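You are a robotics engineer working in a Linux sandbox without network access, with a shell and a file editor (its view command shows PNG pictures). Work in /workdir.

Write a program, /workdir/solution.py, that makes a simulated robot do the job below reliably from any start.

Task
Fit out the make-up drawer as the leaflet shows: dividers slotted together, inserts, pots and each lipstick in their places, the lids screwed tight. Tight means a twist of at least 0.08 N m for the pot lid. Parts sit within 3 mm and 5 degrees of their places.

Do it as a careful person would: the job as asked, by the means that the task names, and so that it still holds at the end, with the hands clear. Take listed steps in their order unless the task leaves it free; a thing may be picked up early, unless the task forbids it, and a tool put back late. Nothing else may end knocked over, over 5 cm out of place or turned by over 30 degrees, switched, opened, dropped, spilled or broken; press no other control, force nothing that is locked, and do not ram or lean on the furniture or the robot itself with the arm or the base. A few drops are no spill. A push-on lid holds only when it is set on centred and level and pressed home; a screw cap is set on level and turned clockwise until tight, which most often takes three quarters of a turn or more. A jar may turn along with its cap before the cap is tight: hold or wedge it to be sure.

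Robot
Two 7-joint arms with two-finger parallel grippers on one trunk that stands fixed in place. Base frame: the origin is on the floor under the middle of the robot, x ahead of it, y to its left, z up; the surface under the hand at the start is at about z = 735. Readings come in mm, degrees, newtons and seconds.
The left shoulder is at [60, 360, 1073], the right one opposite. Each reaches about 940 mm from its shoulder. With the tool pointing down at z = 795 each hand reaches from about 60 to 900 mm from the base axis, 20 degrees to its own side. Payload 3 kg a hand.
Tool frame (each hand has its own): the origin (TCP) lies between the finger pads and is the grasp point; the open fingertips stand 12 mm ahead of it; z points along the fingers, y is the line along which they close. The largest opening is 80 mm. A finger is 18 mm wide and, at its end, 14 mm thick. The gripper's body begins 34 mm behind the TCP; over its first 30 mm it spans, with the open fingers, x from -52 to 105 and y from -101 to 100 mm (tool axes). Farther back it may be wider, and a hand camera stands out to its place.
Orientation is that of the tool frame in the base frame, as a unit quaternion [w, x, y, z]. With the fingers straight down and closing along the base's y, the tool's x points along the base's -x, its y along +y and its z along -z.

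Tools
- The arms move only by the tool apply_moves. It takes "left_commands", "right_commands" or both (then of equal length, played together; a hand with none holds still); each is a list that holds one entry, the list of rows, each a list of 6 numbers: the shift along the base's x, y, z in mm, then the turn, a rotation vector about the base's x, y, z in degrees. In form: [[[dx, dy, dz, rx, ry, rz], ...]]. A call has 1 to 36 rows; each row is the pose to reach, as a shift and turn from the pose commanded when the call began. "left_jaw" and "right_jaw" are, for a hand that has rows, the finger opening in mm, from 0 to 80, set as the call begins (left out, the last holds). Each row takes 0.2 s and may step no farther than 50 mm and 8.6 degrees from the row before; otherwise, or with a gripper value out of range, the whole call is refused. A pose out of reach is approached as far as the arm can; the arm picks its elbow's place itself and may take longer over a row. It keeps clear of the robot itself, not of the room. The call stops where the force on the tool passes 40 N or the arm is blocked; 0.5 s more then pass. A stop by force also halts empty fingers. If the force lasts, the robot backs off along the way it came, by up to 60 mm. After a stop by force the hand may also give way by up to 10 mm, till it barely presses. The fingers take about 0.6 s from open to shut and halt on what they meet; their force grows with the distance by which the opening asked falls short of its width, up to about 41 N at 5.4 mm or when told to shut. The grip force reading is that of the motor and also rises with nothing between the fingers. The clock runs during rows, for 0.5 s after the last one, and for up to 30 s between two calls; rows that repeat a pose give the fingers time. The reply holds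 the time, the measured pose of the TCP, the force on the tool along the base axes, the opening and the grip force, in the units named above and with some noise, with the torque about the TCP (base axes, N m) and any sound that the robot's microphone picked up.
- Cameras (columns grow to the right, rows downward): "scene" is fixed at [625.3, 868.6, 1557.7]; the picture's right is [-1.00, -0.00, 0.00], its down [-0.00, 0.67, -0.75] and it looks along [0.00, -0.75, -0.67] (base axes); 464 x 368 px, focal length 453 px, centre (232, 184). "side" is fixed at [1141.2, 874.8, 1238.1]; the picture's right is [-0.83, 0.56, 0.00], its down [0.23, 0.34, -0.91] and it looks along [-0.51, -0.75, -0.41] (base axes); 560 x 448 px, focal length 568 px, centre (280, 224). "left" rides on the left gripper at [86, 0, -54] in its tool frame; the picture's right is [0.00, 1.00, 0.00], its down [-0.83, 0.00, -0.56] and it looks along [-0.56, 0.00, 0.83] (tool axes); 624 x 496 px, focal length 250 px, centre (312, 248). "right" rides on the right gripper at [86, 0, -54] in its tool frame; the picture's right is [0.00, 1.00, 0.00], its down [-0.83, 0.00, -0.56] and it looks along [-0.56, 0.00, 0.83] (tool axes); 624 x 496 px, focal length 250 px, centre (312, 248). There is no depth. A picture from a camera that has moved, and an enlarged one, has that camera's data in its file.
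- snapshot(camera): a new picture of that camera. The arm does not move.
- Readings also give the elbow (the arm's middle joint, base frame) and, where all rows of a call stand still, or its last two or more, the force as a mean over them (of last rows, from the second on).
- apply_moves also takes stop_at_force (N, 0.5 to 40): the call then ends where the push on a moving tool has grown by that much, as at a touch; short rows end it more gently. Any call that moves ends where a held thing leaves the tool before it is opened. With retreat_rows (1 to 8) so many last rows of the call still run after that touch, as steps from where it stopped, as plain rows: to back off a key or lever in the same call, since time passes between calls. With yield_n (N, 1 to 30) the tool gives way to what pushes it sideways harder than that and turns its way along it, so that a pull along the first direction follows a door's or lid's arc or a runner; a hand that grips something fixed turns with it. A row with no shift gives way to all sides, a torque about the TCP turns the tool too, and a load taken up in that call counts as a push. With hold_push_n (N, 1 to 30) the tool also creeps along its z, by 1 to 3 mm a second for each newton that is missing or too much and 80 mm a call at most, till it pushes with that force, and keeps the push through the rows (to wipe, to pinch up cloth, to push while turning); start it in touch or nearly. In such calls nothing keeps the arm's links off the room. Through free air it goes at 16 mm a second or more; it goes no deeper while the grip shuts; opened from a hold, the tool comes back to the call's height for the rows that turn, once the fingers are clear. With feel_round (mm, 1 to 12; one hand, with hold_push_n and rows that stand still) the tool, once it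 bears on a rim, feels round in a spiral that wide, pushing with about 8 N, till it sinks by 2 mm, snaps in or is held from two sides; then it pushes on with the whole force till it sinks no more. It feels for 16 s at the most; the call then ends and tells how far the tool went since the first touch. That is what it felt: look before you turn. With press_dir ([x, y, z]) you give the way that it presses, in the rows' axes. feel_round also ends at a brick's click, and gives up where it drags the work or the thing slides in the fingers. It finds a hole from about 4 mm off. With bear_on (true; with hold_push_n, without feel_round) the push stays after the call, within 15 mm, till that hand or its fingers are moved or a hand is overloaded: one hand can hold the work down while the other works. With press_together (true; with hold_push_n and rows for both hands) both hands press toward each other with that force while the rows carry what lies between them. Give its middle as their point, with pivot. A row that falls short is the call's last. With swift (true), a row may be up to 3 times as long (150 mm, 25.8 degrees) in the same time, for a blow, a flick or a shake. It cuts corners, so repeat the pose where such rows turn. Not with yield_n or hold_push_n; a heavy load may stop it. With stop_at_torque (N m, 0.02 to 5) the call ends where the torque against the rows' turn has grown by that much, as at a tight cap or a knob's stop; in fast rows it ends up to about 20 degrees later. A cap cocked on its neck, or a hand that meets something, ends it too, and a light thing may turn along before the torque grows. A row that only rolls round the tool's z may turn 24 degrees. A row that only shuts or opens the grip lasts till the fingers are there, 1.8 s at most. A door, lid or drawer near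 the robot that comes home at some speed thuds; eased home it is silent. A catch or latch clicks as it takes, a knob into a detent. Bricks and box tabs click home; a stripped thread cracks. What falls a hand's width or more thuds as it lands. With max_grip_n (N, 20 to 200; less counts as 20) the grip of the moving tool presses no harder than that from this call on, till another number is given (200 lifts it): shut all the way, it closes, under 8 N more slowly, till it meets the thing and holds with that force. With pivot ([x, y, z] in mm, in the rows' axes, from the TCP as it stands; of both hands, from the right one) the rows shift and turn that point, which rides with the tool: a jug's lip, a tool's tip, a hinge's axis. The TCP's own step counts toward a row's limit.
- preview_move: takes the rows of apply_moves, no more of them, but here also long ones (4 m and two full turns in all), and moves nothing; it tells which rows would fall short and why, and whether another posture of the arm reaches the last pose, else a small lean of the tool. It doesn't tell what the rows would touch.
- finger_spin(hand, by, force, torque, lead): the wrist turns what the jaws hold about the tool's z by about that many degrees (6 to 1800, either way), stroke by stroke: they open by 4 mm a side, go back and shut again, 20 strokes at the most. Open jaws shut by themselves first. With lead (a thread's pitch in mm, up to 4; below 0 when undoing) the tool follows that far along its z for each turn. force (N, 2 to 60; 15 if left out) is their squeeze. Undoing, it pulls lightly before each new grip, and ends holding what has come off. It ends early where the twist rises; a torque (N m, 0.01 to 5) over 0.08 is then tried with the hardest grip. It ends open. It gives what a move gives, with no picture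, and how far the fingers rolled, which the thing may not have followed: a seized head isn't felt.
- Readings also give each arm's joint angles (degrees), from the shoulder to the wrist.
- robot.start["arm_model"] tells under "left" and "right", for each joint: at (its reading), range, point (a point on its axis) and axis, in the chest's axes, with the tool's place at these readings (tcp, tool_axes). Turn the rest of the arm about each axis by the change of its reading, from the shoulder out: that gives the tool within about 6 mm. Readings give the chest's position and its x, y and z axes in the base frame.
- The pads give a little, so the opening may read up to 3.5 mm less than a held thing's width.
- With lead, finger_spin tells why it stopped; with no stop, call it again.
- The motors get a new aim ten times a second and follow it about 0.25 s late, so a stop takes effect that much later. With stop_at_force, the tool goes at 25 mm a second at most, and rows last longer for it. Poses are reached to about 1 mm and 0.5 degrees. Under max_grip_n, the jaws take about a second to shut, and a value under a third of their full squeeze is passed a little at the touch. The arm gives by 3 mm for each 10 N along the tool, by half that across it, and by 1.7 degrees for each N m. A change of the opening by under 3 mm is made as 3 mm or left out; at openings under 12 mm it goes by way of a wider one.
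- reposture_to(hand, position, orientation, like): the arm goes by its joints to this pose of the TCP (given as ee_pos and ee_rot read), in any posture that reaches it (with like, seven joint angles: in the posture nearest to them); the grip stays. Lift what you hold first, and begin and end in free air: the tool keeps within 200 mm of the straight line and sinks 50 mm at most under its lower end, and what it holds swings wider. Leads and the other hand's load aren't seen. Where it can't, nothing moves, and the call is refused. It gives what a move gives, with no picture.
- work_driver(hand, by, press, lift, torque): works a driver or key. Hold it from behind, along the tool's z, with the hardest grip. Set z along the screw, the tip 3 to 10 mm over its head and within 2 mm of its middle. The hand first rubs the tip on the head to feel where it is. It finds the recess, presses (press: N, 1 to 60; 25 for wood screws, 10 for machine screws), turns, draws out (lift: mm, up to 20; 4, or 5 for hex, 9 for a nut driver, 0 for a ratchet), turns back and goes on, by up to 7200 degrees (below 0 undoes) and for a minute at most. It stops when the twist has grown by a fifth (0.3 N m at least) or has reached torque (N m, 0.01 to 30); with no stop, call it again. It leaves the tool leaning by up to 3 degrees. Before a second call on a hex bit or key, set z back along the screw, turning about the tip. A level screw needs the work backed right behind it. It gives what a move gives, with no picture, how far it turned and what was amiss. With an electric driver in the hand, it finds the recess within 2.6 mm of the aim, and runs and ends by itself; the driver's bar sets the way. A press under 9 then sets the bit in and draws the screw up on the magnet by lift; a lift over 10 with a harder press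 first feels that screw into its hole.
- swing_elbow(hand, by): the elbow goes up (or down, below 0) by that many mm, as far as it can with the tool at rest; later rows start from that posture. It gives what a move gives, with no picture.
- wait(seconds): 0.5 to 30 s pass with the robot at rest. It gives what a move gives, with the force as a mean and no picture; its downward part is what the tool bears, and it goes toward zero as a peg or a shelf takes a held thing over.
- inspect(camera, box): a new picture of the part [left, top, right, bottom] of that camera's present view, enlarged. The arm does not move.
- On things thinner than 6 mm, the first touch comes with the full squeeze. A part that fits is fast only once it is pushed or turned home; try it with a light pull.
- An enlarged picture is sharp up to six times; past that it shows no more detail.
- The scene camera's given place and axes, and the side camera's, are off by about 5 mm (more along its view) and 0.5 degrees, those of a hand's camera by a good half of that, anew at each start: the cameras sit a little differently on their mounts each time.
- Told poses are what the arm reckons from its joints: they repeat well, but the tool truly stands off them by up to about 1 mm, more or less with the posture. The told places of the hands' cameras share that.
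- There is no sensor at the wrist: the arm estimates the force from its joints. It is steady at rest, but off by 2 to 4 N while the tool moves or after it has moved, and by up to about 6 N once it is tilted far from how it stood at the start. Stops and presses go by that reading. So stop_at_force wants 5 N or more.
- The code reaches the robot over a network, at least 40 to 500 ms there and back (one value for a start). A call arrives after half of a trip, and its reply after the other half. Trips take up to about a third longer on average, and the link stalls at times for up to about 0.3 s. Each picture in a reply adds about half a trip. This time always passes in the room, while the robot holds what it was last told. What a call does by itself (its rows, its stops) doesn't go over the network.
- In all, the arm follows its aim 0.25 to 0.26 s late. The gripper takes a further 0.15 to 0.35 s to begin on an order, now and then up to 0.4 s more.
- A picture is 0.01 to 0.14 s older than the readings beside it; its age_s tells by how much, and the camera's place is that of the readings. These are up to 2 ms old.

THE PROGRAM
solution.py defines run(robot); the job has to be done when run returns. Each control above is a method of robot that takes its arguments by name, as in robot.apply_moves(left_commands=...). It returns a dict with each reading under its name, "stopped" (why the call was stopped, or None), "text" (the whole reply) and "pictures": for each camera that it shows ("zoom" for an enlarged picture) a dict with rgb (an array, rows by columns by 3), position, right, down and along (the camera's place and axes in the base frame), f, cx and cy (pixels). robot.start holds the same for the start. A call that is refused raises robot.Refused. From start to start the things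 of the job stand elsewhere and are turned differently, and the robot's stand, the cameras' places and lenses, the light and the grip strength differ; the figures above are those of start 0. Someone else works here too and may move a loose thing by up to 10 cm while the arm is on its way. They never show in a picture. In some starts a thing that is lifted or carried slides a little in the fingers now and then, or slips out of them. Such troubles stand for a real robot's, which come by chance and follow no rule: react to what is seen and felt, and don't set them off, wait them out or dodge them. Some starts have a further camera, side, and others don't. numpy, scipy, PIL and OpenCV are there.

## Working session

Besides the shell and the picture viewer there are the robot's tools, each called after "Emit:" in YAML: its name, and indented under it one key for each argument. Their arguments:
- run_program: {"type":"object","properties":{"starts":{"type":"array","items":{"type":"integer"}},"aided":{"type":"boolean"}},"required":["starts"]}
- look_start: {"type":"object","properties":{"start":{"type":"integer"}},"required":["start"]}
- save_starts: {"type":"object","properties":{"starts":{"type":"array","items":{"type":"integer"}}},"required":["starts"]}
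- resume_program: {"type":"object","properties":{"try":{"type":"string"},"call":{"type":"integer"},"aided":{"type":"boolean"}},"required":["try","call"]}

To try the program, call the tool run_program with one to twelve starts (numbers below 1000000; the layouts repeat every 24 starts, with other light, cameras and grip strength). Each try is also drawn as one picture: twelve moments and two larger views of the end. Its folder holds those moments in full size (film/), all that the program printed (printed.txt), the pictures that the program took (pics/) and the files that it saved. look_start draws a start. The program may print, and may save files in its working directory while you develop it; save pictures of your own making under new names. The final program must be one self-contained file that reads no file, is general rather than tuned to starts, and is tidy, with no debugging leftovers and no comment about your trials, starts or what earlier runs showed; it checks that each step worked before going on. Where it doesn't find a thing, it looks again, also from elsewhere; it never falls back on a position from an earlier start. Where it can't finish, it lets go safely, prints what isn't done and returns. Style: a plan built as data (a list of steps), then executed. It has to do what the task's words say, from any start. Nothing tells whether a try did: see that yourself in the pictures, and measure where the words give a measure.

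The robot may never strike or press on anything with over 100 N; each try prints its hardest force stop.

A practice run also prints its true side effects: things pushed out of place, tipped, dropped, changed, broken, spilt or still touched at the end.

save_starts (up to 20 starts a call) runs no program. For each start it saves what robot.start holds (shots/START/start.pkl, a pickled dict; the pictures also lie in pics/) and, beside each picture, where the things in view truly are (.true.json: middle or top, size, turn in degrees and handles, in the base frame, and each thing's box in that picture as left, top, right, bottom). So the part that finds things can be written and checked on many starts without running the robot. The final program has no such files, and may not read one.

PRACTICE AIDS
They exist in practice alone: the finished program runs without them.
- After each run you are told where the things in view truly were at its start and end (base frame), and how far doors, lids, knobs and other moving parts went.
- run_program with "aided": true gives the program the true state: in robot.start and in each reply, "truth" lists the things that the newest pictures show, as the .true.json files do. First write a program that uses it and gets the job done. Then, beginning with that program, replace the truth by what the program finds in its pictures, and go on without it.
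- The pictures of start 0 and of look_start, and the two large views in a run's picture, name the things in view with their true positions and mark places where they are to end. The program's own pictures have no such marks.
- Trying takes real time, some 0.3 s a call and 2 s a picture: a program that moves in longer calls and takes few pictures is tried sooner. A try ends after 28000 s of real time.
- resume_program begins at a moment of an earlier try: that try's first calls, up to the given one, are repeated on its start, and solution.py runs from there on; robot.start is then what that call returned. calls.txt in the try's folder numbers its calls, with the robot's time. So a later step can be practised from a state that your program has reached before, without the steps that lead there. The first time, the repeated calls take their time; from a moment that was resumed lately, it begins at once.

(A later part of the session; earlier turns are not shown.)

```bash
cd /workdir && cat src/c_vision* src/d_detect*
```

```text
# ---------------------------------------------------------------- pictures and edge fitting

class View:
    """A picture with its camera. blockers: (shape, pose) pairs that stood in the way when it was taken."""

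    def __init__(self, picture, mount=None, white=255.0):
        self.rgb, self.white = picture['rgb'], white
        u, _, vt = np.linalg.svd(np.array([picture['right'], picture['down'], picture['along']], float).T)
        self.told = np.eye(4)
        self.told[:3, :3], self.told[:3, 3] = u @ vt, picture['position']
        self.pose = self.told if mount is None else self.told @ mount
        self.focal = picture['f']
        self.centre = np.array([picture['cx'], picture['cy']]) - 0.5
        self.blockers = []

    @cached_property
    def tone(self):
        """The picture with its dark parts lifted, so that edges in shade count too."""
        return 16 * np.sqrt(self.rgb.astype(np.float32) + 8)

    @cached_property
    def grain(self):
        """The edge strength that noise alone gives."""
        smooth = self.tone[:-8:2] + self.tone[1:-7:2] + self.tone[3:-5:2] + self.tone[5:-3:2] + self.tone[6:-2:2]
        return np.median(norm(smooth[::4, 2:] - smooth[::4, :-2], axis=2)) / 10

    @lru_cache(48)
    def likeness(self, colour):
        """How much each pixel looks like a colour, from 0 to 1."""
        (hue, width), saturations, values = COLOURS[colour]
        h, s, v = cv2.split(cv2.cvtColor((self.rgb / self.white).astype(np.float32), cv2.COLOR_RGB2HSV))
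        like = np.maximum(np.clip(2.5 - 2 * abs(wrap(h - hue)) / width, 0, 1), np.clip(2 - s / 0.035, 0, 1))
        for channel, (low, high) in ((s, saturations), (v, values)):
            like *= np.clip(np.minimum(channel - low, high - channel) / 0.1 + 0.5, 0, 1)
        return like

    @property
    def eye(self):
        return self.pose[:3, 3]

    def local(self, points):
        return (points - self.eye) @ self.pose[:3, :3]

    def project(self, points, nearest=1e-3):
        q = self.local(points)
        return self.centre + self.focal * q[..., :2] / np.maximum(q[..., 2:], nearest)

    def meets(self, uv, z):
        """Where the rays through some pixels meet a level plane."""
        rays = np.c_[(uv - self.centre) / self.focal, np.ones(len(uv))] @ self.pose[:3, :3].T
        return self.eye + rays * (z - self.eye[2]) / np.minimum(rays[:, 2:], -1e-3)

    def shows(self, points, others=(), border=4):
        """Which points lie in the picture with nothing known in front of them."""
        uv = self.project(points)
        seen = ((uv > border) & (uv < np.array(self.rgb.shape[1::-1]) - 1 - border)).all(-1) & (self.local(points)[:, 2] > 14)
        for shape, pose in self.blockers + list(others):
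            box = self.project(apply(pose, shape.corners))
            near = seen & ((uv > box.min(0) - 8) & (uv < box.max(0) + 8)).all(-1)
            if near.any():
                seen[near] = ~shape.hides(pose, points[near], self.eye, 0.8)
        return seen


def pixels(image, uv):
    uv = uv.astype(np.float32)
    return cv2.remap(image, uv[..., 0], uv[..., 1], cv2.INTER_LINEAR, borderMode=cv2.BORDER_REPLICATE)


class Probe:
    """The edge strength of one view along lines that cross a shape's visible edges."""

    def __init__(self, view, shape, pose, reach, others):
        points, tangents = shape.seen_from(pose, view.eye), shape.tangents @ pose[:3, :3].T
        self.view = view
        self.used = view.shows(points, others) & ~shape.hides(pose, points, view.eye, -0.3)
        points, tangents = points[self.used], tangents[self.used]
        self.count = len(points)
        if not self.count:
            return
        self.uv = view.project(points)
        along = view.project(points + 0.2 * tangents) - self.uv
        along /= norm(along, axis=1, keepdims=True) + 1e-9
        self.normal = along[:, ::-1] * [-1, 1]
        self.scale = view.focal / view.local(points)[:, 2]
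        self.step = np.maximum(1.0, self.scale * reach / 40)
        self.half = int(np.ceil(max(2, (reach * self.scale / self.step).max())))
        across = np.arange(-self.half - 2, self.half + 3)[None, :, None] * (self.normal * self.step[:, None])[:, None]
        line = np.mean([pixels(view.tone, (self.uv + k * along)[:, None] + across) for k in (-3, -1.5, 0, 1.5, 3)], 0)
        self.strength = norm(line[:, 2:] - line[:, :-2], axis=2) / 2

    def slopes(self, points, pivot):
        """Pixels across each edge per mm and degree that the body moves in the pivot frame."""
        q = self.view.local(points)
        pull = np.c_[self.normal, -(self.normal * q[:, :2]).sum(1) / q[:, 2]] * (self.view.focal / q[:, 2:])
        pull = pull @ self.view.pose[:3, :3].T @ pivot[:3, :3]
        return np.c_[pull, np.radians(np.cross(apply(inv(pivot), points), pull))]

    def peaks(self, reach):
        """The best edge on each line: its offset in pixels and whether it stands out."""
        g = self.strength
        offsets = np.arange(-self.half, self.half + 1) * self.step[:, None]
        limit = np.maximum(reach * self.scale, 2)[:, None]
        merit = g[:, 1:-1] * (g[:, 1:-1] >= g[:, 2:]) * (g[:, 1:-1] > g[:, :-2])
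        merit = merit * np.exp(-(offsets / limit) ** 2) * (abs(offsets) <= limit)
        rows, k = np.arange(len(g)), merit.argmax(1)
        a, b, c = g[rows, k], g[rows, k + 1], g[rows, k + 2]
        shift = np.clip(0.5 * (a - c) / np.minimum(a - 2 * b + c, -1e-6), -1, 1)
        return offsets[rows, k] + shift * self.step, (merit[rows, k] > 0) & (b > max(1.5, 2.4 * self.view.grain))


Fit = namedtuple('Fit', 'pose score count')


def vote(shape, pose, views, spans, pivot, others):
    """The pose within the spans, six half-ranges in the pivot frame, whose edges gather most contrast."""
    radius = norm(apply(inv(pivot) @ pose, shape.points), axis=1).mean()
    travel = np.asarray(spans, float) * np.r_[1, 1, 1, [np.radians(radius)] * 3]
    grain = max(0.5, travel.max() / 10)
    axes = [np.linspace(-s, s, 2 * int(np.ceil(t / grain)) + 1) for s, t in zip(spans, travel)]
    moves = np.stack(np.meshgrid(*axes, indexing='ij'), -1).reshape(-1, 6).astype(np.float32)
    total = np.zeros(len(moves))
    for view in views:
        probe = Probe(view, shape, pose, norm(travel) + 1, others)
        if probe.count:
            keep = np.arange(0, probe.count, probe.count // 400 + 1)
            slopes = (probe.slopes(apply(pose, shape.points[probe.used]), pivot) / probe.step[:, None])[keep]
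            g = probe.strength[keep]
            g = ndimage.gaussian_filter1d(g / (g + 8), 0.4 * grain * np.median(probe.scale / probe.step), axis=1)
            index = np.clip(np.rint(moves @ slopes.T.astype(np.float32)).astype(np.int32) + probe.half + 1, 0, g.shape[1] - 1)
            total += g[np.arange(len(keep)), index].sum(1) * probe.count / len(keep)
    total *= 1 - 0.004 * ((moves / np.maximum(spans, 1e-6)) ** 2).sum(1)
    return pivot @ twist(moves[total.argmax()]) @ inv(pivot) @ pose if total.any() else pose


def fit(shape, pose, views, sigma, spans=None, pivot=None, others=(), mount_sigma=None, reaches=(2.0, 1.2, 0.8, 0.8)):
    """Fit a shape's edges to pictures.

    sigma tells how free the pose is along and about the axes of the pivot frame (the pose itself unless given).
    With mount_sigma the views' common camera mount is fitted too. The score is the share of visible edge points
    that have an edge under them."""
    offset = np.eye(4) if pivot is None else inv(pose) @ pivot
    if spans is not None:
        pose = vote(shape, pose, views, spans, pose @ offset, others)
    prior = 1 / np.maximum(np.r_[sigma, np.zeros(6) if mount_sigma is None else mount_sigma], 1e-4) ** 2
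    moved, score, count = np.zeros(12), 0.0, 0
    for reach in reaches:
        slopes, misses, floors, count = [], [], [], 0
        for view in views:
            probe = Probe(view, shape, pose, reach, others)
            if probe.count:
                points = apply(pose, shape.points[probe.used])
                miss, found = probe.peaks(reach)
                both = np.c_[probe.slopes(points, pose @ offset), -probe.slopes(points, view.pose)]
                slopes.append((both / probe.scale[:, None])[found])
                misses.append((miss / probe.scale)[found])
                floors.append(0.5 / probe.scale[found])
                count += probe.count
        if sum(map(len, misses)) < 8:
            return Fit(pose, 0.0, count)
        slopes, misses, floors = np.vstack(slopes), np.concatenate(misses), np.concatenate(floors)
        step = np.zeros(12)
        for _ in range(5):
            noise = np.hypot(0.25, floors)
            weight = 1 / (1 + ((misses - slopes @ step) / np.hypot(0.25 * reach, floors)) ** 2) / noise ** 2 / 4
            step = np.linalg.solve((slopes.T * weight) @ slopes + np.diag(prior), slopes.T @ (weight * misses) - prior * moved)
        moved += step
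        pose = pose @ offset @ twist(step[:6]) @ inv(offset)
        if mount_sigma is not None:
            for view in views:
                view.pose = view.pose @ twist(step[6:])
        score = (abs(misses - slopes @ step) < np.hypot(0.45, floors)).sum() / count
    return Fit(pose, score, count)


def contrast(shape, pose, views, others):
    """How strong the edges are that lie right under a shape's own, from 0 to 1. Faint reflections count for little."""
    strengths = [[0.0]]
    for probe in (Probe(view, shape, pose, 1.0, others) for view in views):
        if probe.count:
            offsets = np.arange(-probe.half - 1, probe.half + 2) * (probe.step / np.hypot(0.5 * probe.scale, 1))[:, None]
            strengths.append((probe.strength * np.exp(-offsets ** 2)).max(1))
    strengths = np.concatenate(strengths)
    return np.mean(strengths / (strengths + 16))


def calibrate(views, drawer):
    """Fit the drawer together with the mount of the camera that took the views. Gives the fit and the mount."""
    singles = [(v, fit(DRAWER.shape, drawer, [v], [5, 5, 5, 0, 0, 1], [20, 20, 0, 0, 0, 2], reaches=(4, 3, 2)))
               for v in views]
    points = DRAWER.shape.points[::40]
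    sightings = [(v, v.local(apply(f.pose, points))) for v, f in singles if f.score > 0.5 and f.count > 200]

    def misses(p):
        errors = [p[:6] / MOUNT_SIGMA / 3, p[6:] / 100]
        for view, seen in sightings:
            q = apply(inv(view.told @ twist(p[:6])) @ drawer @ frame(p[6], p[7], 0, p[8]), points)
            errors.append(np.cross(q, seen / norm(seen, axis=1, keepdims=True)).ravel() / len(points) ** 0.5)
        return np.concatenate(errors)

    p = least_squares(misses, np.zeros(9), loss='soft_l1', f_scale=0.3).x
    for view in views:
        view.pose = view.told @ twist(p[:6])
    found = fit(DRAWER.shape, drawer @ frame(p[6], p[7], 0, p[8]), views, [3, 3, 0, 0, 0, 1],
                mount_sigma=MOUNT_SIGMA / 2, reaches=(2.5, 1.5, 1.0, 0.8, 0.8))
    return found, inv(views[0].told) @ views[0].pose
# ---------------------------------------------------------------- finding things

def ground(centre, half, step, z):
    """A level square grid of points around a centre."""
    ticks = np.arange(-int(half / step), int(half / step) + 1) * step
    x, y = np.meshgrid(centre[0] + ticks, centre[1] + ticks)
    return np.dstack([x, y, np.full(x.shape, z)])


def summits(score, count, spacing):
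    """Indices of the highest peaks of a map that lie at least so many cells apart."""
    score, found = score.copy(), []
    rows, columns = np.indices(score.shape)
    for _ in range(count):
        i = np.unravel_index(score.argmax(), score.shape)
        found.append(i)
        score[np.hypot(rows - i[0], columns - i[1]) < spacing] = -np.inf
    return found


def spot_drawer(view):
    """The best fit of the drawer in one picture, tried wherever a pale rim encloses a dark patch of the right size."""
    pale = cv2.morphologyEx(cv2.GaussianBlur(view.rgb.min(2), (0, 0), 0.7), cv2.MORPH_CLOSE, np.ones((3, 3)))
    guesses = []
    for level in range(40, 220, 12):
        dark = cv2.morphologyEx((pale < level).astype(np.uint8), cv2.MORPH_OPEN, np.ones((5, 5)))
        for contour in cv2.findContours(dark, cv2.RETR_LIST, cv2.CHAIN_APPROX_NONE)[0]:
            if len(contour) > 80:
                patch = view.meets(contour[:, 0], TABLE + RIM)[:, :2].astype(np.float32)
                (x, y), (a, b), angle = cv2.minAreaRect(patch)
                guess = frame(x, y, TABLE, angle + 90 * (b > a))
                if 170 < max(a, b) < 280 and 110 < min(a, b) < 215 and cv2.contourArea(patch) > 0.75 * a * b:
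                    guesses.append((a * b, guess))
    fits, tried = [Fit(np.eye(4), 0.0, 0)], []
    for _, guess in sorted(guesses, key=lambda g: -g[0]):
        if all(apart(guess, other) > 15 for other in tried):
            tried.append(guess)
            fits += [fit(DRAWER.shape, guess @ frame(yaw=turn), [view], [10, 10, 5, 0, 0, 5], spans=[36, 36, 0, 0, 0, 6],
                         reaches=(5, 3, 2, 2)) for turn in (0, 180)]
    return max(fits, key=lambda f: f.score * (f.count > 300))


def white_of(views, drawer):
    """The colour that the drawer's white rim has in a camera's pictures."""
    rim = apply(drawer, [(x, y, RIM) for x in (-132, 132) for y in range(-90, 91, 10)])
    samples = [pixels(v.rgb, v.project(rim)[None])[0][v.shows(rim)] for v in views]
    return np.median(np.vstack(samples + [[210, 210, 210]]), 0)


def colour_map(views, colour, grid, others):
    """How much each point of a level grid has a colour, as a mean over the views that show it."""
    total, weights, coarse = 0, 0.2, grid[2::5, 2::5]
    corners = np.array([(0, 0), (-1, 0), (-1, -1), (0, -1)]) % len(grid)
    for view in views:
        seen = view.shows(coarse.reshape(-1, 3), others).reshape(coarse.shape[:2])
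        if seen.any():
            weight = seen * np.minimum(1, 400 / norm(coarse - view.eye, axis=2)) ** 2
            weight = cv2.resize(weight.astype(np.float32), grid.shape[:2])
            warp = cv2.getPerspectiveTransform(view.project(grid[tuple(corners.T)], -np.inf).astype(np.float32),
                                               corners[:, ::-1].astype(np.float32))
            total += weight * cv2.warpPerspective(view.likeness(colour), warp, grid.shape[:2])
            weights += weight
    return total / weights + np.zeros(grid.shape[:2], np.float32)


def scan(kind, views, centre, half, step, yaws, count, taken, others):
    """The poses around a centre where a kind's marks match best, with their scores, keeping off the taken outlines."""
    margin = step * int(max(abs(m[2]).max() for m in kind.marks) * 1.42 / step + 1)
    grid = ground(centre, half + margin, step, TABLE)
    layers = {(colour, z): colour_map(views, colour, grid + [0, 0, z], others) for colour, z in {m[:2] for m in kind.marks}}
    scores, pad = np.zeros((len(yaws), len(grid), len(grid)), np.float32), int(margin / step)
    for score, yaw in zip(scores, yaws):
        for colour, z, points, weight in kind.marks:
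            kernel = np.zeros((2 * pad + 1, 2 * pad + 1), np.float32)
            columns, rows = np.rint(points @ frame(yaw=yaw)[:2, :2].T / step).astype(int).T + pad
            np.add.at(kernel, (rows, columns), weight / len(points))
            score += cv2.filter2D(layers[colour, z], -1, kernel)
    best = scores.max(0)
    for outline in taken:
        cv2.fillConvexPoly(best, np.rint((outline - grid[0, 0, :2]) / step).astype(np.int32), -1)
    best[norm(grid[..., :2] - centre[:2], axis=2) > half] = -1
    return [(frame(*grid[i][:2], TABLE, yaws[scores[:, i[0], i[1]].argmax()]), best[i])
            for i in summits(best, count, 0.7 * margin / step)]


def runs_crosswise(pose, views):
    """Whether the rolls on top of the pad run along the y of this pose."""
    top = apply(pose, ground((0, 0), 20, 2.0, 35))
    patches = [pixels(view.tone, view.project(top)).mean(2) for view in views]
    return sum(np.diff(p.mean(0), 2).std() - np.diff(p.mean(1), 2).std() for p in patches) > 0


def settle(kind, pose, views, others=()):
    """The best edge fit of an upright thing whose place is roughly known and whose turn is not."""
    corners = apply(pose, kind.shape.corners)
    views = sorted((v for v in views if v.shows(corners, others).mean() > 0.2), key=lambda v: norm(v.eye - corners.mean(0)))[:5]
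    fits = [fit(kind.shape, pose @ frame(yaw=yaw), views, [3, 3, 0, 0, 0, 5], [6, 6, 0, 0, 0, 10], others=others)
            for yaw in range(0, kind.period or 1, 18)]
    found = max(fits, key=lambda f: f.score)
    if kind is PAD and runs_crosswise(found.pose, views):
        return fit(kind.shape, found.pose @ frame(yaw=90), views, [3, 3, 0, 0, 0, 5], others=others)
    return found
```

```bash
cd /workdir && cat src/d_locate* src/e_arm*
```

```text
# ---------------------------------------------------------------- finding a thing however it lies

class Trace:
    """What a view tells of a body that is not among the known ones: the odds that each pixel shows each of its coats."""

    def __init__(self, view, coats, bodies):
        size = np.array(view.rgb.shape[1::-1]) // 4
        table = view.meets(lattice(range(size[1]), range(size[0]))[:, ::-1] * 4 + 1.5, TABLE)
        solids = [solid.moved(pose) for shape, pose in view.blockers + bodies for solid in shape.solids]
        fronts = np.array([np.zeros(len(table))] + [solid.front(table, view.eye) for solid in solids])
        labels = fronts.argmax(0).reshape(size[::-1])
        self.view, self.size, self.points = view, size, table + fronts.max(0)[:, None] * (view.eye - table)
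        self.depth, self.odds = view.local(self.points)[:, 2], []
        window = min(int(15 * view.focal / np.median(self.depth)), 49) * 2 + 1
        for colour, share, _, _ in coats:
            like = cv2.resize(view.likeness(colour), tuple(size), interpolation=cv2.INTER_AREA)
            on_table = cv2.medianBlur((255 * like * (labels == 0)).astype(np.uint8), window) / 255
            on_bodies = np.array(ndimage.mean(like, labels, np.unique(labels)))[np.searchsorted(np.unique(labels), labels)]
            usual = np.where(labels, on_bodies, on_table).clip(0.07, share)
            self.odds.append((like * np.log(share / usual) + (1 - like) * np.log((1 - share) / (1 - usual))).ravel())

    def rate(self, points, weights, coated):
        """The weighted odds for each of many sets of points. coated tells which of the points have each coat."""
        q = (points - self.view.eye.astype(np.float32)) @ self.view.pose[:3, :3].astype(np.float32)
        u, v = ((q[..., k] * self.view.focal / np.maximum(q[..., 2], 1) + self.view.centre[k] + 0.5) / 4 for k in (0, 1))
        inside = (u > 0) & (u < self.size[0]) & (v > 0) & (v < self.size[1])
        index = inside * (v.astype(int) * self.size[0] + u.astype(int))
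        weights = weights * (inside & (q[..., 2] < self.depth[index] + 3))
        return sum((odds[index] * weights) @ which for odds, which in zip(self.odds, coated))


class Relief:
    """The heights of the table and the known bodies around a centre."""

    def __init__(self, centre, half, bodies):
        self.origin, self.heights = centre[:2] - half, np.full((int(2 * half),) * 2, TABLE, np.float32)
        solids = [apply(pose, solid.corners) for shape, pose in bodies for solid in shape.solids]
        for corners in sorted(solids, key=lambda corners: corners[:, 2].max()):
            cv2.fillConvexPoly(self.heights, np.rint(hull(corners) - self.origin).astype(np.int32), corners[:, 2].max())

    def gap(self, points):
        """How far each set of points can sink before it lies on something."""
        columns, rows = (np.clip(points[..., k] - self.origin[k], 0, len(self.heights) - 1).astype(int) for k in (0, 1))
        return (points[..., 2] - self.heights[rows, columns]).min(-1)


def lean_of(pose):
    """The rotation vector that lays the side of a thing that is most nearly on top level."""
    up = max(np.vstack([pose[:3, :3].T, -pose[:3, :3].T]), key=lambda axis: axis[2])
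    return Rotation.align_vectors([[0, 0, 1]], [up])[0].as_rotvec(degrees=True)


def merit_of(found):
    return (found.score - 0.35) * found.count ** 0.5


def refit(shape, pose, views, others, span=4):
    """Fit a thing anew near a pose, letting it slide and turn over the ground only."""
    turn = np.degrees(2 * span / shape.size.max())
    return fit(shape.plain, pose, views, [3, 3, 0, 0, 0, 5], [span, span, 0, 0, 0, turn], frame(*apply(pose, shape.middle)), others)


def polish(kind, pose, views, others):
    """Fit a thing freely near a pose, also trying it rolled a little."""
    shape, middle = kind.shape.plain, frame(*kind.shape.middle)
    if kind in DIVIDERS:
        spans, turns = [8, 3, 3, 0, 0, 0], [(roll, 0, 0) for roll in (0, -24, -12, 12, 24)]
    else:
        spans, turns = [3, 3, 3, 0, 0, 0], [(0, 0, 0), *10 * np.eye(3), *-10 * np.eye(3)]
    best = Fit(pose, 0, 0)
    for _ in range(4):
        starts = [best.pose @ middle @ twist([0, 0, 0, *turn]) for turn in turns]
        found = max((fit(shape, start @ inv(middle), views, [3, 3, 3, 6, 6, 6], spans, start, others) for start in starts), key=merit_of)
        if best.count and merit_of(found) < merit_of(best) + 0.3:
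            break
        best = found
    return best


def notch_evidence(kind, pose, views, others):
    """How clearly the pictures show gaps in a divider where a pose puts its notches."""
    notches, edge, inward = (COLUMNS, DIVIDER_HEIGHT, -1) if kind is LONG else (ROWS, 0, 1)
    along, total = np.arange(-85, 86), 0
    notched = abs(along[6:-6, None] - np.array(notches)).min(1) <= 1
    for view in views:
        _, side, up = apply(inv(pose), view.eye) / norm(view.eye - pose[:3, 3])
        lines = [(0, edge, -inward * up)] + [(2 * np.sign(side), edge + inward * depth, abs(side)) for depth in (3, 7, 11)]
        for y, z, facing in lines:
            points = apply(pose, [(x, y, z) for x in along])
            seen, tones = view.shows(points, others), pixels(view.tone, view.project(points)[None])[0]
            seen = seen[6:-6] & seen[:-12] & seen[12:]
            dips = np.minimum(norm(tones[6:-6] - tones[:-12], axis=1), norm(tones[6:-6] - tones[12:], axis=1))
            dips /= dips + 16
            if facing > 0 and (seen & ~notched).any():
                total += facing * (dips[seen & notched] - dips[seen & ~notched].mean() - 0.1).sum()
    return total


class Hunt:
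    """The search around a centre for a thing that may lie any way up, on the table or on other things."""

    def __init__(self, kind, views, bodies, centre, half):
        self.kind, self.shape, self.views, self.bodies = kind, kind.shape, views, bodies
        skin, self.areas = kind.shape.skin
        self.skin, self.coated = skin - kind.shape.middle, [(coat.low <= skin[:, 2]) & (skin[:, 2] < coat.high) for coat in kind.coats]
        self.traces = [Trace(view, kind.coats, bodies) for view in views]
        self.relief = Relief(centre, half + kind.shape.size.max(), bodies)
        seeds = np.vstack([trace.points[trace.odds[0] > 0.5] for trace in self.traces])
        self.seeds = seeds[norm(seeds[:, :2] - centre[:2], axis=1) < half + kind.shape.size.max() / 2]

    def spread(self, turns, middles):
        return (self.skin @ turns.transpose(0, 2, 1) + middles[:, None]).astype(np.float32)

    def rate(self, turns, middles):
        """How well the thing covers patches of its colours, and rests on something, in each of many poses."""
        points, total = self.spread(turns, middles), 0
        for trace in self.traces:
            sight = np.einsum('nij,ni->nj', turns, middles - trace.view.eye)
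            total += trace.rate(points, abs(sight) @ self.areas.T, self.coated) / norm(sight, axis=1)
        return total / self.areas.sum(0).max() / len(self.traces) - 0.01 * np.minimum(abs(self.relief.gap(points)), 10)

    def rating(self, pose):
        return self.rate(pose[None, :3, :3], apply(pose, [self.shape.middle]))[0]

    def guesses(self, count=3000):
        """For each side that the thing may lie on, the pose that rates best, the best of them first."""
        random, found = np.random.default_rng(len(self.seeds)), []
        levers = np.sqrt((self.skin ** 2).sum(1).mean() - (self.skin ** 2).mean(0))
        for face in FACES if len(self.seeds) else []:
            lean = Rotation.from_rotvec(random.normal(0, 0.35, (count, 3)) * [1, 1, 0] * (random.random((count, 1)) < 0.5))
            turns = (lean * Rotation.from_rotvec(random.random((count, 1)) * [0, 0, 2 * np.pi])).as_matrix() @ face[:3, :3]
            middles = random.choice(self.seeds, count) - np.einsum('nij,nj->ni', turns, random.choice(self.skin, count))
            middles[:, 2] -= self.relief.gap(self.spread(turns, middles))
            for step in np.geomspace(5, 0.5, 18):
                best = np.argsort(-self.rate(turns, middles))[:40].repeat(12)
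                moves = random.normal(0, step, (len(best), 6)) * (random.random((len(best), 6)) < 0.6)
                moves[::12] = 0
                middles = middles[best] + np.einsum('nij,nj->ni', turns[best], moves[:, :3])
                turns = turns[best] @ Rotation.from_rotvec(0.7 * moves[:, 3:] / levers).as_matrix()
            found.append(np.eye(4))
            found[-1][:3, :3], found[-1][:3, 3] = turns[0], middles[0] - turns[0] @ self.shape.middle
        return sorted(found, key=self.rating, reverse=True)

    def level_out(self, pose):
        """A pose turned about the body's middle till it lies level, and set on what is under it."""
        pivot = frame(*apply(pose, self.shape.middle))
        turned = twist([0, 0, 0, *lean_of(pose)]) @ inv(pivot) @ pose
        core = apply(pivot @ np.diag([0.8, 0.8, 1, 1]) @ turned, self.shape.skin[0])
        return raised(pivot @ turned, -self.relief.gap(core))

    def locate(self, hunches):
        """The best edge fit near the guesses or as in one of the hunches."""
        shape, middle, guesses = self.shape, frame(*self.shape.middle), self.guesses()
        least = max([0.05] + [0.6 * self.rating(pose) for pose in guesses])
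        yaws = range(0, self.kind.period or 1, 90 if np.ptp(shape.size[:2]) < 3 else 180)
        starts = [pose @ middle @ flip @ frame(yaw=yaw) @ inv(middle) for pose in guesses for flip in FACES[:2] for yaw in yaws]
        starts = [pose for pose in starts if self.rating(pose) > least]
        free = [fit(shape.plain, start, self.views, [3, 3, 3, 6, 6, 6], None, start @ middle, self.bodies, reaches=(4, 3, 2, 1.2, 0.8))
                for start in starts]
        free += [polish(self.kind, found.pose, self.views, self.bodies) for found in sorted(free, key=merit_of)[-3:]]
        level = [self.level_out(pose) for pose in starts + [f.pose for f in free] if norm(lean_of(pose)) < 20]
        fits = [(0.04, refit(shape, pose, self.views, self.bodies)) for pose in level + hunches]
        fits += [(-0.1 * (norm(lean_of(f.pose)) < 6), f) for f in free] + [(0, Fit(np.eye(4), 0, 0))]
        found = max(fits, key=lambda pair: merit_of(pair[1]) + pair[0] * pair[1].count ** 0.5)[1]
        if self.kind in DIVIDERS:
            flips = [found.pose @ middle @ flip @ inv(middle) for flip in FACES[:2]]
            return found._replace(pose=max(flips, key=lambda pose: notch_evidence(self.kind, pose, self.views, self.bodies)))
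        return found


# ---------------------------------------------------------------- one arm

class Trouble(Exception):
    """Something went wrong that a fresh attempt may mend."""


class FellShort(Trouble):
    """An arm did not get to a pose from the posture that it was in."""


class Arm:
    """An arm with its gripper and camera. pose and width are its newest readings.

    Each move ends a little beside the place that was asked for. stray tells by how much, from the mean over the last moves.
    The places that come with the pictures lie a little beside those that the readings give. bias tells by how much."""

    camera = twist([86, 0, -54, 0, -34.25, 0]) @ frame(yaw=90)

    def __init__(self, robot, side):
        self.robot, self.side = robot, side
        self.sign = 1 if side == 'left' else -1
        model = robot.start['arm_model'][side]
        self.shoulder = np.add(robot.start['chest position'], model['point'][1])
        self.roll_range, self.easy_joints = model['range'][6], model['at']
        self.parking = tool_pose(346, 525 * self.sign, 1100, 0)
        self.note(robot.start)
        self.lens = View(robot.snapshot(camera=side)['pictures'][side])
        self.mount, self.white = np.eye(4), 210.0
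        self.stray, self.moves, self.bias, self.looks = np.zeros(3), 0, np.zeros(3), 0

    def note(self, reply):
        w, x, y, z = reply[self.side + '_ee_rot']
        self.pose = np.eye(4)
        self.pose[:3, :3], self.pose[:3, 3] = Rotation.from_quat([x, y, z, w]).as_matrix(), reply[self.side + '_ee_pos']
        self.width = reply[self.side + '_gripper_width']
        self.force = np.array(reply[self.side + '_wrist_force'])
        self.elbow = np.array(reply[self.side + '_elbow'])
        return reply['stopped']

    @property
    def aim(self):
        return frame(*-self.stray) @ self.pose

    @property
    def body(self):
        return [(hand_shape(round(self.width), True), self.pose)]

    def posture(self, tool):
        """The wrist's distance from the shoulder, the arm's azimuth and the last joint's angle for a tool pose."""
        axis = tool[:3, 2]
        flange = tool[:3, 3] - 207 * axis - self.shoulder
        outward = flange - (flange @ axis) * axis
        middle = np.mean(self.roll_range)
        roll = middle + wrap(self.sign * (heading_of(tool) - bearing(flange)) - middle)
        return norm(flange - 88 * outward / norm(outward)), bearing(flange), roll

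    def strain(self, tool, margin=0):
        """Zero for an easy pose, rising toward the arm's limits, infinite beyond them."""
        stretch, azimuth, roll = self.posture(tool)
        spare = min(roll - self.roll_range[0], self.roll_range[1] - roll) - margin
        if not 188 < stretch < 708 or spare < 12 or self.sign * azimuth < margin / 2 - 80 or norm(tool[:2, 3]) < 230:
            return np.inf
        return max(0, stretch - 660) / 20 + max(0, 290 - stretch) / 20 + max(0, 45 - spare) / 10

    def strain_below(self, tool):
        """The worst strain on the way down to a pose."""
        return max(self.strain(tool), self.strain(at_height(tool, TABLE + 150)))

    def line(self, a, b, step=45.0, turn=8.0):
        """Poses from a straight to b, eased at both ends, turning the way that the last joint can."""
        (_, azimuth_a, roll_a), (_, azimuth_b, roll_b) = self.posture(a), self.posture(b)
        swing = azimuth_b - azimuth_a + self.sign * (roll_b - roll_a)
        rest = untwist(inv(frame(yaw=swing) @ a) @ b) * [0, 0, 0, 1, 1, 1]
        shift = b[:3, 3] - a[:3, 3]
        count = int(max(norm(shift) / step, (abs(swing) + norm(rest)) / turn) + 0.5) + 1
        poses = []
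        for t in np.r_[(np.arange(count) + 0.5) / count, 1]:
            poses.append(frame(yaw=t * swing) @ a @ twist(t * rest))
            poses[-1][:3, 3] = a[:3, 3] + t * shift
        return poses

    def commands(self, poses):
        rows, last = [], np.zeros(3)
        for pose in poses:
            turn = untwist(pose @ inv(self.pose))[3:]
            last = min(turn, turn * (1 - 360 / max(norm(turn), 1e-6)), key=lambda t: norm(t - last))
            rows.append(np.r_[pose[:3, 3] - self.aim[:3, 3], last].round(3).tolist())
        return {self.side + '_commands': [rows]}

    def reaches(self, waypoints):
        poses = [p for a, b in zip([self.pose] + waypoints, waypoints) for p in self.line(a, b, 2000, 120)]
        return 'every row is in reach' in self.robot.preview_move(**self.commands(poses[:36]))['text']

    def play(self, poses, jaw=None, **options):
        """Run through the poses, a row each. Tells why it was stopped, if it was."""
        if jaw is not None:
            options[self.side + '_jaw'] = float(jaw)
        stopped = self.note(self.robot.apply_moves(**self.commands(poses), **options))
        stray = self.pose[:3, 3] - poses[-1][:3, 3]
        self.moves = 1 if stopped or norm(stray) > 1.6 else min(self.moves + 1, 6)
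        self.stray = stray * (1 - 1 / self.moves)
        if stopped and 'left the tool' in stopped:
            raise Trouble(f'something slipped out of the {self.side} hand')
        return stopped

    def go(self, target, step=45.0, jaw=None):
        """Move through free air."""
        for _ in range(3):
            poses = self.line(self.pose, target, step) + [target]
            for part in np.array_split(poses, len(poses) // 21 + 1):
                if self.play(part, jaw):
                    raise Trouble(f'the {self.side} arm was stopped on its way')
                if norm(self.pose[:3, 3] - part[-1][:3, 3]) > 3 or norm(untwist(self.pose @ inv(part[-1]))[3:]) > 2:
                    log('  short', self.side, untwist(self.pose @ inv(part[-1]))[3:], self.pose[:3, 3] - part[-1][:3, 3])
                    break
            else:
                return
        raise FellShort(f'the {self.side} arm fell short')

    def raise_elbow(self):
        """Bring the elbow back up if turning the hand has swung it far out."""
        azimuth = self.posture(self.pose)[1]
        if abs(apply(inv(frame(*self.shoulder, azimuth)), self.elbow)[1]) > 150:
            before = self.elbow
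            self.note(self.robot.swing_elbow(hand=self.side, by=300))
            log('elbow', self.side, before, self.elbow)

    def unwind(self):
        """Go as near to the parking spot as can be, and take up an easy posture there."""
        spot = self.parking
        for target in (at_height(self.pose, spot[2, 3]), spot):
            with suppress(FellShort):
                self.go(target)
        x, y, z, w = Rotation.from_matrix(spot[:3, :3]).as_quat()
        self.note(self.robot.reposture_to(hand=self.side, position=spot[:3, 3].tolist(), orientation=[w, x, y, z],
                                          like=self.easy_joints))

    def feel(self, target, force=7.0, step=4.0, start=None):
        """Move slowly until something is touched. Tells whether it was."""
        poses = self.line(self.aim if start is None else start, target, max(step, norm(target[:3, 3] - self.pose[:3, 3]) / 30), 2.0)
        return bool(self.play(poses, stop_at_force=force))

    def jaws(self, opening):
        self.play([self.aim] * 5, opening)
        return self.width

    def look(self, points=None):
        """A picture from the hand, enlarged on the points if there are any."""
        size = np.array(self.lens.rgb.shape[1::-1])
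        low, high = np.zeros(2), size
        if points is not None:
            uv = self.lens.project(apply(self.lens.told @ inv(self.pose @ self.camera @ self.mount), points))
            low, high = np.clip([uv.min(0), uv.max(0)], 0, size)
            half = size * np.clip(((high - low + 12) / size).max(), 1 / 6, 1) / 2
            middle = np.clip((low + high) / 2, half, size - half)
            low, high = middle - half, middle + half
        if (high - low)[0] < 0.9 * size[0]:
            box = np.rint(np.r_[low, high]).astype(int).tolist()
            picture = self.robot.inspect(camera=self.side, box=box)['pictures']['zoom']
        else:
            picture = self.robot.snapshot(camera=self.side)['pictures'][self.side]
        self.looks += 1
        self.bias += (picture['position'] - (self.pose @ self.camera)[:3, 3] - self.bias) / self.looks
        view = View({**picture, 'position': picture['position'] - self.bias}, self.mount, self.white)
        self.pose = view.told @ inv(self.camera)
        view.blockers.append((hand_shape(round(self.width)), self.pose))
        return view

    def aimed(self, target, height, heading, pitch):
        """The tool pose at a height from which the camera looks at a point."""
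        tool = tool_pose(0, 0, height, heading, pitch)
        camera = tool @ self.camera
        hit = camera[:3, 3] + camera[:3, 2] * (target[2] - camera[2, 3]) / camera[2, 2]
        return frame(*(target[:2] - hit[:2])) @ tool
```

```bash
cd /workdir && cat src/f_scene*
```

```text
# ---------------------------------------------------------------- what is where

class Thing:
    """A thing on the table. It rides along with its carrier, which is an arm, another thing or nothing."""

    def __init__(self, kind, pose, carrier=None):
        self.kind, self.shape, self.carrier = kind, kind.shape, carrier
        self.pose, self.views, self.failed_grips, self.tries = pose, [], [], 0

    @property
    def pose(self):
        return self.local if self.carrier is None else self.carrier.pose @ self.local

    @pose.setter
    def pose(self, pose):
        self.local = pose if self.carrier is None else inv(self.carrier.pose) @ pose

    def hand_to(self, carrier):
        pose, self.carrier = self.pose, carrier
        self.pose = pose

    @property
    def corners(self):
        return apply(self.pose, self.shape.corners)

    @property
    def outline(self):
        return hull(self.corners)


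class Scene:
    """The two arms and all that is known of the things around them."""

    def __init__(self, robot):
        self.robot = robot
        self.arms = [Arm(robot, 'left'), Arm(robot, 'right')]
        self.things, self.missing = [], []
        self.drawer = self.leaflet = self.rack = None

    def add(self, kind, pose, carrier=None):
        self.things.append(Thing(kind, pose, carrier))
        return self.things[-1]

    def bodies(self, *without):
        return [(t.shape, t.pose) for t in self.things if t not in without]

    def loose(self):
        """The parts that stand on the table."""
        return [t for t in self.things if t.carrier is None and t.kind.hold]

    def riders(self, holder):
        return [t for t in self.things if t.carrier is holder]

    def forget(self, thing):
        """Count a thing as missing, so that it is sought anew around where it was."""
        thing.hand_to(None)
        self.things.remove(thing)
        self.missing.append(thing)

    def lose(self, *things):
        for thing in things:
            self.forget(thing)
        raise Trouble('not where it was: ' + ', '.join(t.kind.name for t in things))

    # ---- moving about

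    def clearance(self, points, *without):
        """How near any of the points come to the table or to a thing."""
        least = points[:, 2].min() - TABLE
        for thing in self.things:
            if thing not in without and not isinstance(thing.carrier, Arm):
                corners = thing.corners
                near = points[((points > corners.min(0) - 25) & (points < corners.max(0) + 25)).all(1)]
                if len(near):
                    least = min(least, -thing.shape.depth(thing.pose, near).max())
        return least

    def other(self, arm):
        return self.arms[self.arms[0] is arm]

    def load(self, arm):
        return next((t for t in self.things if t.carrier is arm), None)

    def park(self, arm):
        if norm(arm.pose[:3, 3] - arm.parking[:3, 3]) > 20:
            self.route(arm, arm.parking)

    def travel(self, arm, target, jaw=None):
        """Take an arm to a pose, with the other one out of its way."""
        self.park(self.other(arm))
        self.route(arm, target, jaw)

    def route(self, arm, target, jaw=None):
        try:
            self.cross(arm, target, jaw)
        except FellShort:
            log('UNWIND', arm.side)
            arm.unwind()
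            self.cross(arm, target, jaw)

    def cross(self, arm, target, jaw):
        """Rise, cross over at the lowest height that clears everything, even if a held divider should swing, and come down."""
        held = self.load(arm)
        skin = hand_points(80 if held is None else round(arm.width))
        if held:
            skin = np.vstack([skin, apply(held.local, held.shape.corners)])
        lowest = min(apply(arm.pose, skin)[:, 2].min() - arm.pose[2, 3], apply(target, skin)[:, 2].min() - target[2, 3])
        if held and held.kind in DIVIDERS:
            skin = np.vstack([skin] + [apply(twist([0, 0, 0, 0, swing, 0]) @ held.local, held.shape.corners) for swing in (-35, 35)])
        for height in TABLE - lowest + np.array([84, 120, 150, 180, 230, 290]):
            start, end = (at_height(p, max(p[2, 3], height)) for p in (arm.pose, target))
            swept = np.vstack([apply(p, skin) for p in arm.line(start, end, 25, 6)])
            if self.leaflet and self.clearance(swept) > 10:
                break
        if start[2, 3] > arm.pose[2, 3] + 3:
            arm.go(start)
        arm.go(end, jaw=jaw)
        arm.raise_elbow()
        if end[2, 3] > target[2, 3]:
            arm.go(target)

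    def viewpoint(self, arm, target, height, turn=0.0):
        """A pose that the arm can take, at about that height and heading, to look at a point; None if there is none."""
        azimuth = bearing(target - arm.shoulder)
        for share, pitch, lift in itertools.product((1, 0.6, 0), (-12, 0, 12, 24), (0, 60)):
            tool = arm.aimed(target, height + lift, azimuth + share * turn, pitch)
            if arm.strain(tool) < 2 and self.clearance(apply(tool, hand_points(80))) > 25 and arm.reaches([tool]):
                return tool
        return None

    def glance(self, arm, target, height, turn=0.0, points=None):
        """A list with the picture from such a viewpoint, empty if there is none."""
        self.park(self.other(arm))
        tool = self.viewpoint(arm, target, height, turn)
        if tool is None:
            return []
        self.travel(arm, tool, 80)
        return [arm.look(points)]

    def nearest_arm(self, point):
        return min(self.arms, key=lambda arm: norm(arm.shoulder - point))


class Surveyor(Scene):
    """Finds things with the cameras."""

    # ---- the first survey

    def find_drawer(self):
        pictures = [self.robot.snapshot(camera=name)['pictures'][name] for name in self.robot.start['pictures']]
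        found = max((spot_drawer(View(p)) for p in pictures), key=lambda f: f.score)
        for x, y in itertools.product((650, 400), (0, 400, -400)):
            if found.score < 0.6:
                aim = np.array([x, y, TABLE])
                found = max([found] + [spot_drawer(v) for v in self.glance(self.nearest_arm(aim), aim, HIGH)],
                            key=lambda f: f.score)
        if found.score < 0.5:
            raise Trouble('the drawer is not to be seen')
        self.drawer = self.add(DRAWER, levelled(found.pose, TABLE))

    def overview(self, arm):
        """Pictures from above of this arm's share of the table around the drawer."""
        aims = apply(self.drawer.pose, np.c_[disc(1, 8) * [280, 230], np.zeros(8)])
        stops = [(aim, 0) for aim in aims if self.nearest_arm(aim) is arm]
        stops += [(self.drawer.pose[:3, 3], turn) for turn in (-60, 60)]
        return [view for aim, turn in stops for view in self.glance(arm, aim, HIGH, turn)]

    def calibrate(self, arm, views):
        """Learn from pictures of the empty drawer how the hand's camera truly sits and what white looks like in it."""
        fits = [calibrate(views, self.drawer.pose @ frame(yaw=turn)) for turn in (0, 180)]
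        found, mount = max(fits, key=lambda f: f[0].score)
        if found.score < 0.45:
            raise Trouble(f'the {arm.side} camera does not make out the drawer')
        self.drawer.pose, arm.mount, arm.white = found.pose, mount, white_of(views, found.pose)
        for view in views:
            view.pose, view.white = view.told @ mount, arm.white

    def survey(self):
        self.things, self.leaflet = [], None
        self.find_drawer()
        arms = sorted(self.arms, key=lambda arm: -norm(arm.shoulder - self.drawer.pose[:3, 3]))
        shots = {arm: self.overview(arm) for arm in arms}
        for arm in arms:
            if shots[arm]:
                self.calibrate(arm, shots[arm])
        self.leaflet = self.find_leaflet(sum(shots.values(), []))
        for arm in arms[::-1]:
            for turn, height in ((-120, 170), (-60, 130), (0, 110), (40, 150), (80, 130)):
                shots[arm] += self.glance(arm, self.drawer.pose[:3, 3], TABLE + height, turn * arm.sign)
            if shots[arm]:
                self.calibrate(arm, shots[arm])
        self.check_drawer()
        return sum(shots.values(), [])

    def candidates(self, kind, views, half, count):
        """Places around the drawer that look like a kind of thing and are not taken by a known one."""
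        step, yaws = {'leaflet': (8, range(0, 360, 5)), 'rack': (5, range(0, 360, 5)),
                      'lipstick stand': (3, range(0, 90, 10))}.get(kind.name, (3, [0]))
        big = [(t.shape, t.pose) for t in self.things if t in (self.drawer, self.leaflet)]
        return scan(kind, views, self.drawer.pose[:3, 3], half, step, yaws, count, [t.outline for t in self.things], big)

    def find_leaflet(self, views):
        pose, match = self.candidates(LEAFLET, views, 450, 1)[0]
        if match < 0.3:
            raise Trouble('the leaflet is not to be seen')
        return self.add(LEAFLET, fit(LEAFLET.shape, pose, views, [10, 10, 0, 0, 0, 3], [12, 12, 0, 0, 0, 4],
                                     others=self.bodies(), reaches=(5, 4, 3)).pose)

    def find_rack(self, views):
        pose, match = self.candidates(RACK, views, 520, 1)[0]
        if match < 0.45:
            raise Trouble('the rack of dividers is not to be seen')
        self.rack = self.add(RACK, pose)
        for y in RACK_SLOTS:
            self.add(LONG if y > 0 else SHORT, pose @ frame(0, y, RACK_FLOOR), self.rack)
        self.rack.pose = self.rack_home = self.fit_holder(self.rack, pose, views, [3, 3, 0, 0, 0, 2], [12, 12, 0, 0, 0, 4]).pose

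    def fit_holder(self, holder, pose, views, sigma, spans):
        """Fit the rack or the drawer together with the dividers that stand in it."""
        dividers = [t for t in self.riders(holder) if t.kind in DIVIDERS]
        shape = holder.shape
        for divider in dividers:
            shape = shape.plus(divider.shape, divider.local)
        return fit(shape, pose, views, sigma, spans, others=self.bodies(holder, *dividers))

    def find(self, kind, views, count):
        """The poses of up to so many upright things of a kind, the surest first."""
        rated = []
        for pose, match in self.candidates(kind, views, 540, count + 2):
            if match > 0.25:
                found = settle(kind, pose, views, self.bodies())
                rated.append((match * found.score, found.pose))
        return [pose for rating, pose in sorted(rated, key=lambda r: -r[0]) if rating > 0.17][:count]

    def take_stock(self):
        """Find the drawer, the leaflet, the rack and all the loose parts."""
        views = self.survey()
        self.find_rack(views)
        for kind, count in STOCK:
            for pose in self.find(kind, views, count):
                self.add(kind, pose)
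        self.table = hull(np.vstack([t.corners for t in self.loose() + [self.drawer, self.rack]]))

    # ---- finding things again

    def search_host(self, host, views, radius):
        """The best fit of the drawer or the rack, tried at many poses around where it was."""
        starts = [levelled(host.pose, TABLE) @ frame(x, y, 0, yaw) for x, y in lattice(*[np.arange(-radius, radius + 1, 30)] * 2)
                  for yaw in (-20, -10, 0, 10, 20) if np.hypot(x, y) < radius + 15]
        return max((self.fit_holder(host, start, views, [3, 3, 0, 0, 0, 2], [16, 16, 0, 0, 0, 5]) for start in starts),
                   key=lambda f: f.score * min(f.count, 400) ** 0.5)

    def sight_host(self, arm, host, views):
        """Measure anew where the drawer, the rack or a thing in the drawer stands."""
        level = levelled(host.pose, TABLE if host.carrier is None else TABLE + FLOOR)
        sigma = [3, 3, 1, 0.2, 0.2, 1] if host is self.drawer else [2, 2, 0.7, 0.2, 0.2, 2]
        near, wide = (self.fit_holder(host, level, views, sigma, spans) for spans in (None, [4, 4, 0, 0, 0, 0]))
        found = wide if wide.score > near.score + 0.04 and wide.count > 0.7 * near.count else near
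        log('host', host.kind.name, untwist(inv(level) @ found.pose), found.score, found.count)
        shifted = host.carrier is None and self.search_host(host, views, 0).score > found.score + 0.08
        if found.score > 0.55 and found.count > 25 and not shifted:
            host.pose = found.pose
            return
        holder, back = host.carrier or host, arm.pose
        found = self.search_host(holder, [arm.look()], 0)
        if found.score < 0.55:
            arm.go(at_height(back, max(back[2, 3], TABLE + 220)))
            found = self.search_host(holder, [arm.look()], 120)
        log('host sought', untwist(inv(holder.pose) @ found.pose), found.score, found.count)
        if found.score < 0.55:
            raise Trouble(f'the {holder.kind.name} is not to be seen')
        before, holder.pose = holder.pose, found.pose
        if norm(holder.corners - apply(before, holder.shape.corners), axis=1).max() > 12:
            raise Trouble(f'the {holder.kind.name} has moved')
        arm.go(back)

    def check_drawer(self):
        middle = self.drawer.pose[:3, 3]
        arm = self.nearest_arm(middle)
        self.sight_host(arm, self.drawer, self.glance(arm, middle, TABLE + 200))

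    def gone(self, things, views):
        """Those of the things that the views show not to be where they were."""
        fits = [refit(t.shape, t.pose, views, self.bodies(t)) for t in things]
        log('  watch', [(t.kind.name, round(float(f.score), 2), f.count) for t, f in zip(things, fits) if f.count > 30])
        return [t for t, found in zip(things, fits) if found.count > 30 and found.score < 0.35]

    def free_slots(self, *without):
        taken = [t.local[1, 3] for t in self.riders(self.rack) if t not in without]
        return [y for y in RACK_SLOTS if all(abs(y - other) > 10 for other in taken)]

    def seek(self, kind, centre, *hunches):
        """Look for one more thing of a kind around a point, from more sides if need be. Gives it, or None."""
        arm, centre, views = self.nearest_arm(centre), np.r_[centre[:2], TABLE], []
        area = centre + np.c_[disc(120 + kind.shape.size.max() / 2), np.zeros(16)]
        for stops in (((0, 290), (-50, 220), (50, 220)), ((-110, 250), (110, 250))):
            views += [view for turn, height in stops for view in self.glance(arm, centre, TABLE + height, turn, area)]
            if not views:
                continue
            for thing in self.gone(self.loose(), views):
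                self.forget(thing)
            found = self.fit_holder(self.rack, self.rack.pose, views, [2, 2, 0, 0, 0, 2], [6, 6, 0, 0, 0, 3])
            if found.score > 0.55 and found.count > 300:
                self.rack.pose = found.pose
            slots = [self.rack.pose @ frame(x, y, RACK_FLOOR) for y in self.free_slots() for x in range(-24, 25, 8)]
            found = Hunt(kind, views, self.bodies(), centre, 130).locate(list(hunches) + slots * (kind in DIVIDERS))
            log('sought', kind.name, found.score, found.count, 'tilt', round(tilt_of(found.pose)), 'lean', round(norm(lean_of(found.pose))), apply(found.pose, kind.shape.middle) - centre, 'in drawer', apply(inv(self.drawer.pose) @ found.pose, kind.shape.middle), 'in rack', apply(inv(self.rack.pose) @ found.pose, kind.shape.middle))
            if found.score > 0.55 and found.count > 60:
                return self.admit(kind, found.pose, views)
        return None

    def admit(self, kind, pose, views):
        """Note a thing that was found in some pictures; a divider that stands in a slot rides with the rack."""
        thing = self.add(kind, pose if kind.period else pose @ frame(yaw=bearing(pose[2])))
        thing.views = views
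        x, y, z = (inv(self.rack.pose) @ pose)[:3, 3]
        slot = min(RACK_SLOTS, key=lambda slot: abs(slot - y))
        if kind in DIVIDERS and tilt_of(pose) < 6 and abs(x) < 60 and abs(y - slot) < 2 and abs(z - RACK_FLOOR) < 3:
            thing.carrier, thing.local = self.rack, frame(x, slot, RACK_FLOOR)
        return thing

    def seek_missing(self):
        for _ in range(8):
            if self.missing:
                thing = self.missing.pop(0)
                stood = [thing.pose] * int(thing.corners[:, 2].min() < TABLE + RIM)
                if found := self.seek(thing.kind, apply(thing.pose, thing.shape.middle), *stood):
                    found.failed_grips, found.tries = thing.failed_grips, thing.tries

    def seek_everywhere(self, kind):
        views = [view for arm in self.arms for view in self.overview(arm)]
        tried = []
        for pose in Hunt(kind, views, self.bodies(), self.drawer.pose[:3, 3], 540).guesses():
            if gap(kind.shape.footprint(pose), self.table) < 150 and all(apart(pose, other) > 80 for other in tried):
                tried.append(pose)
                if self.seek(kind, apply(pose, kind.shape.middle)):
                    return True
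        return False
```

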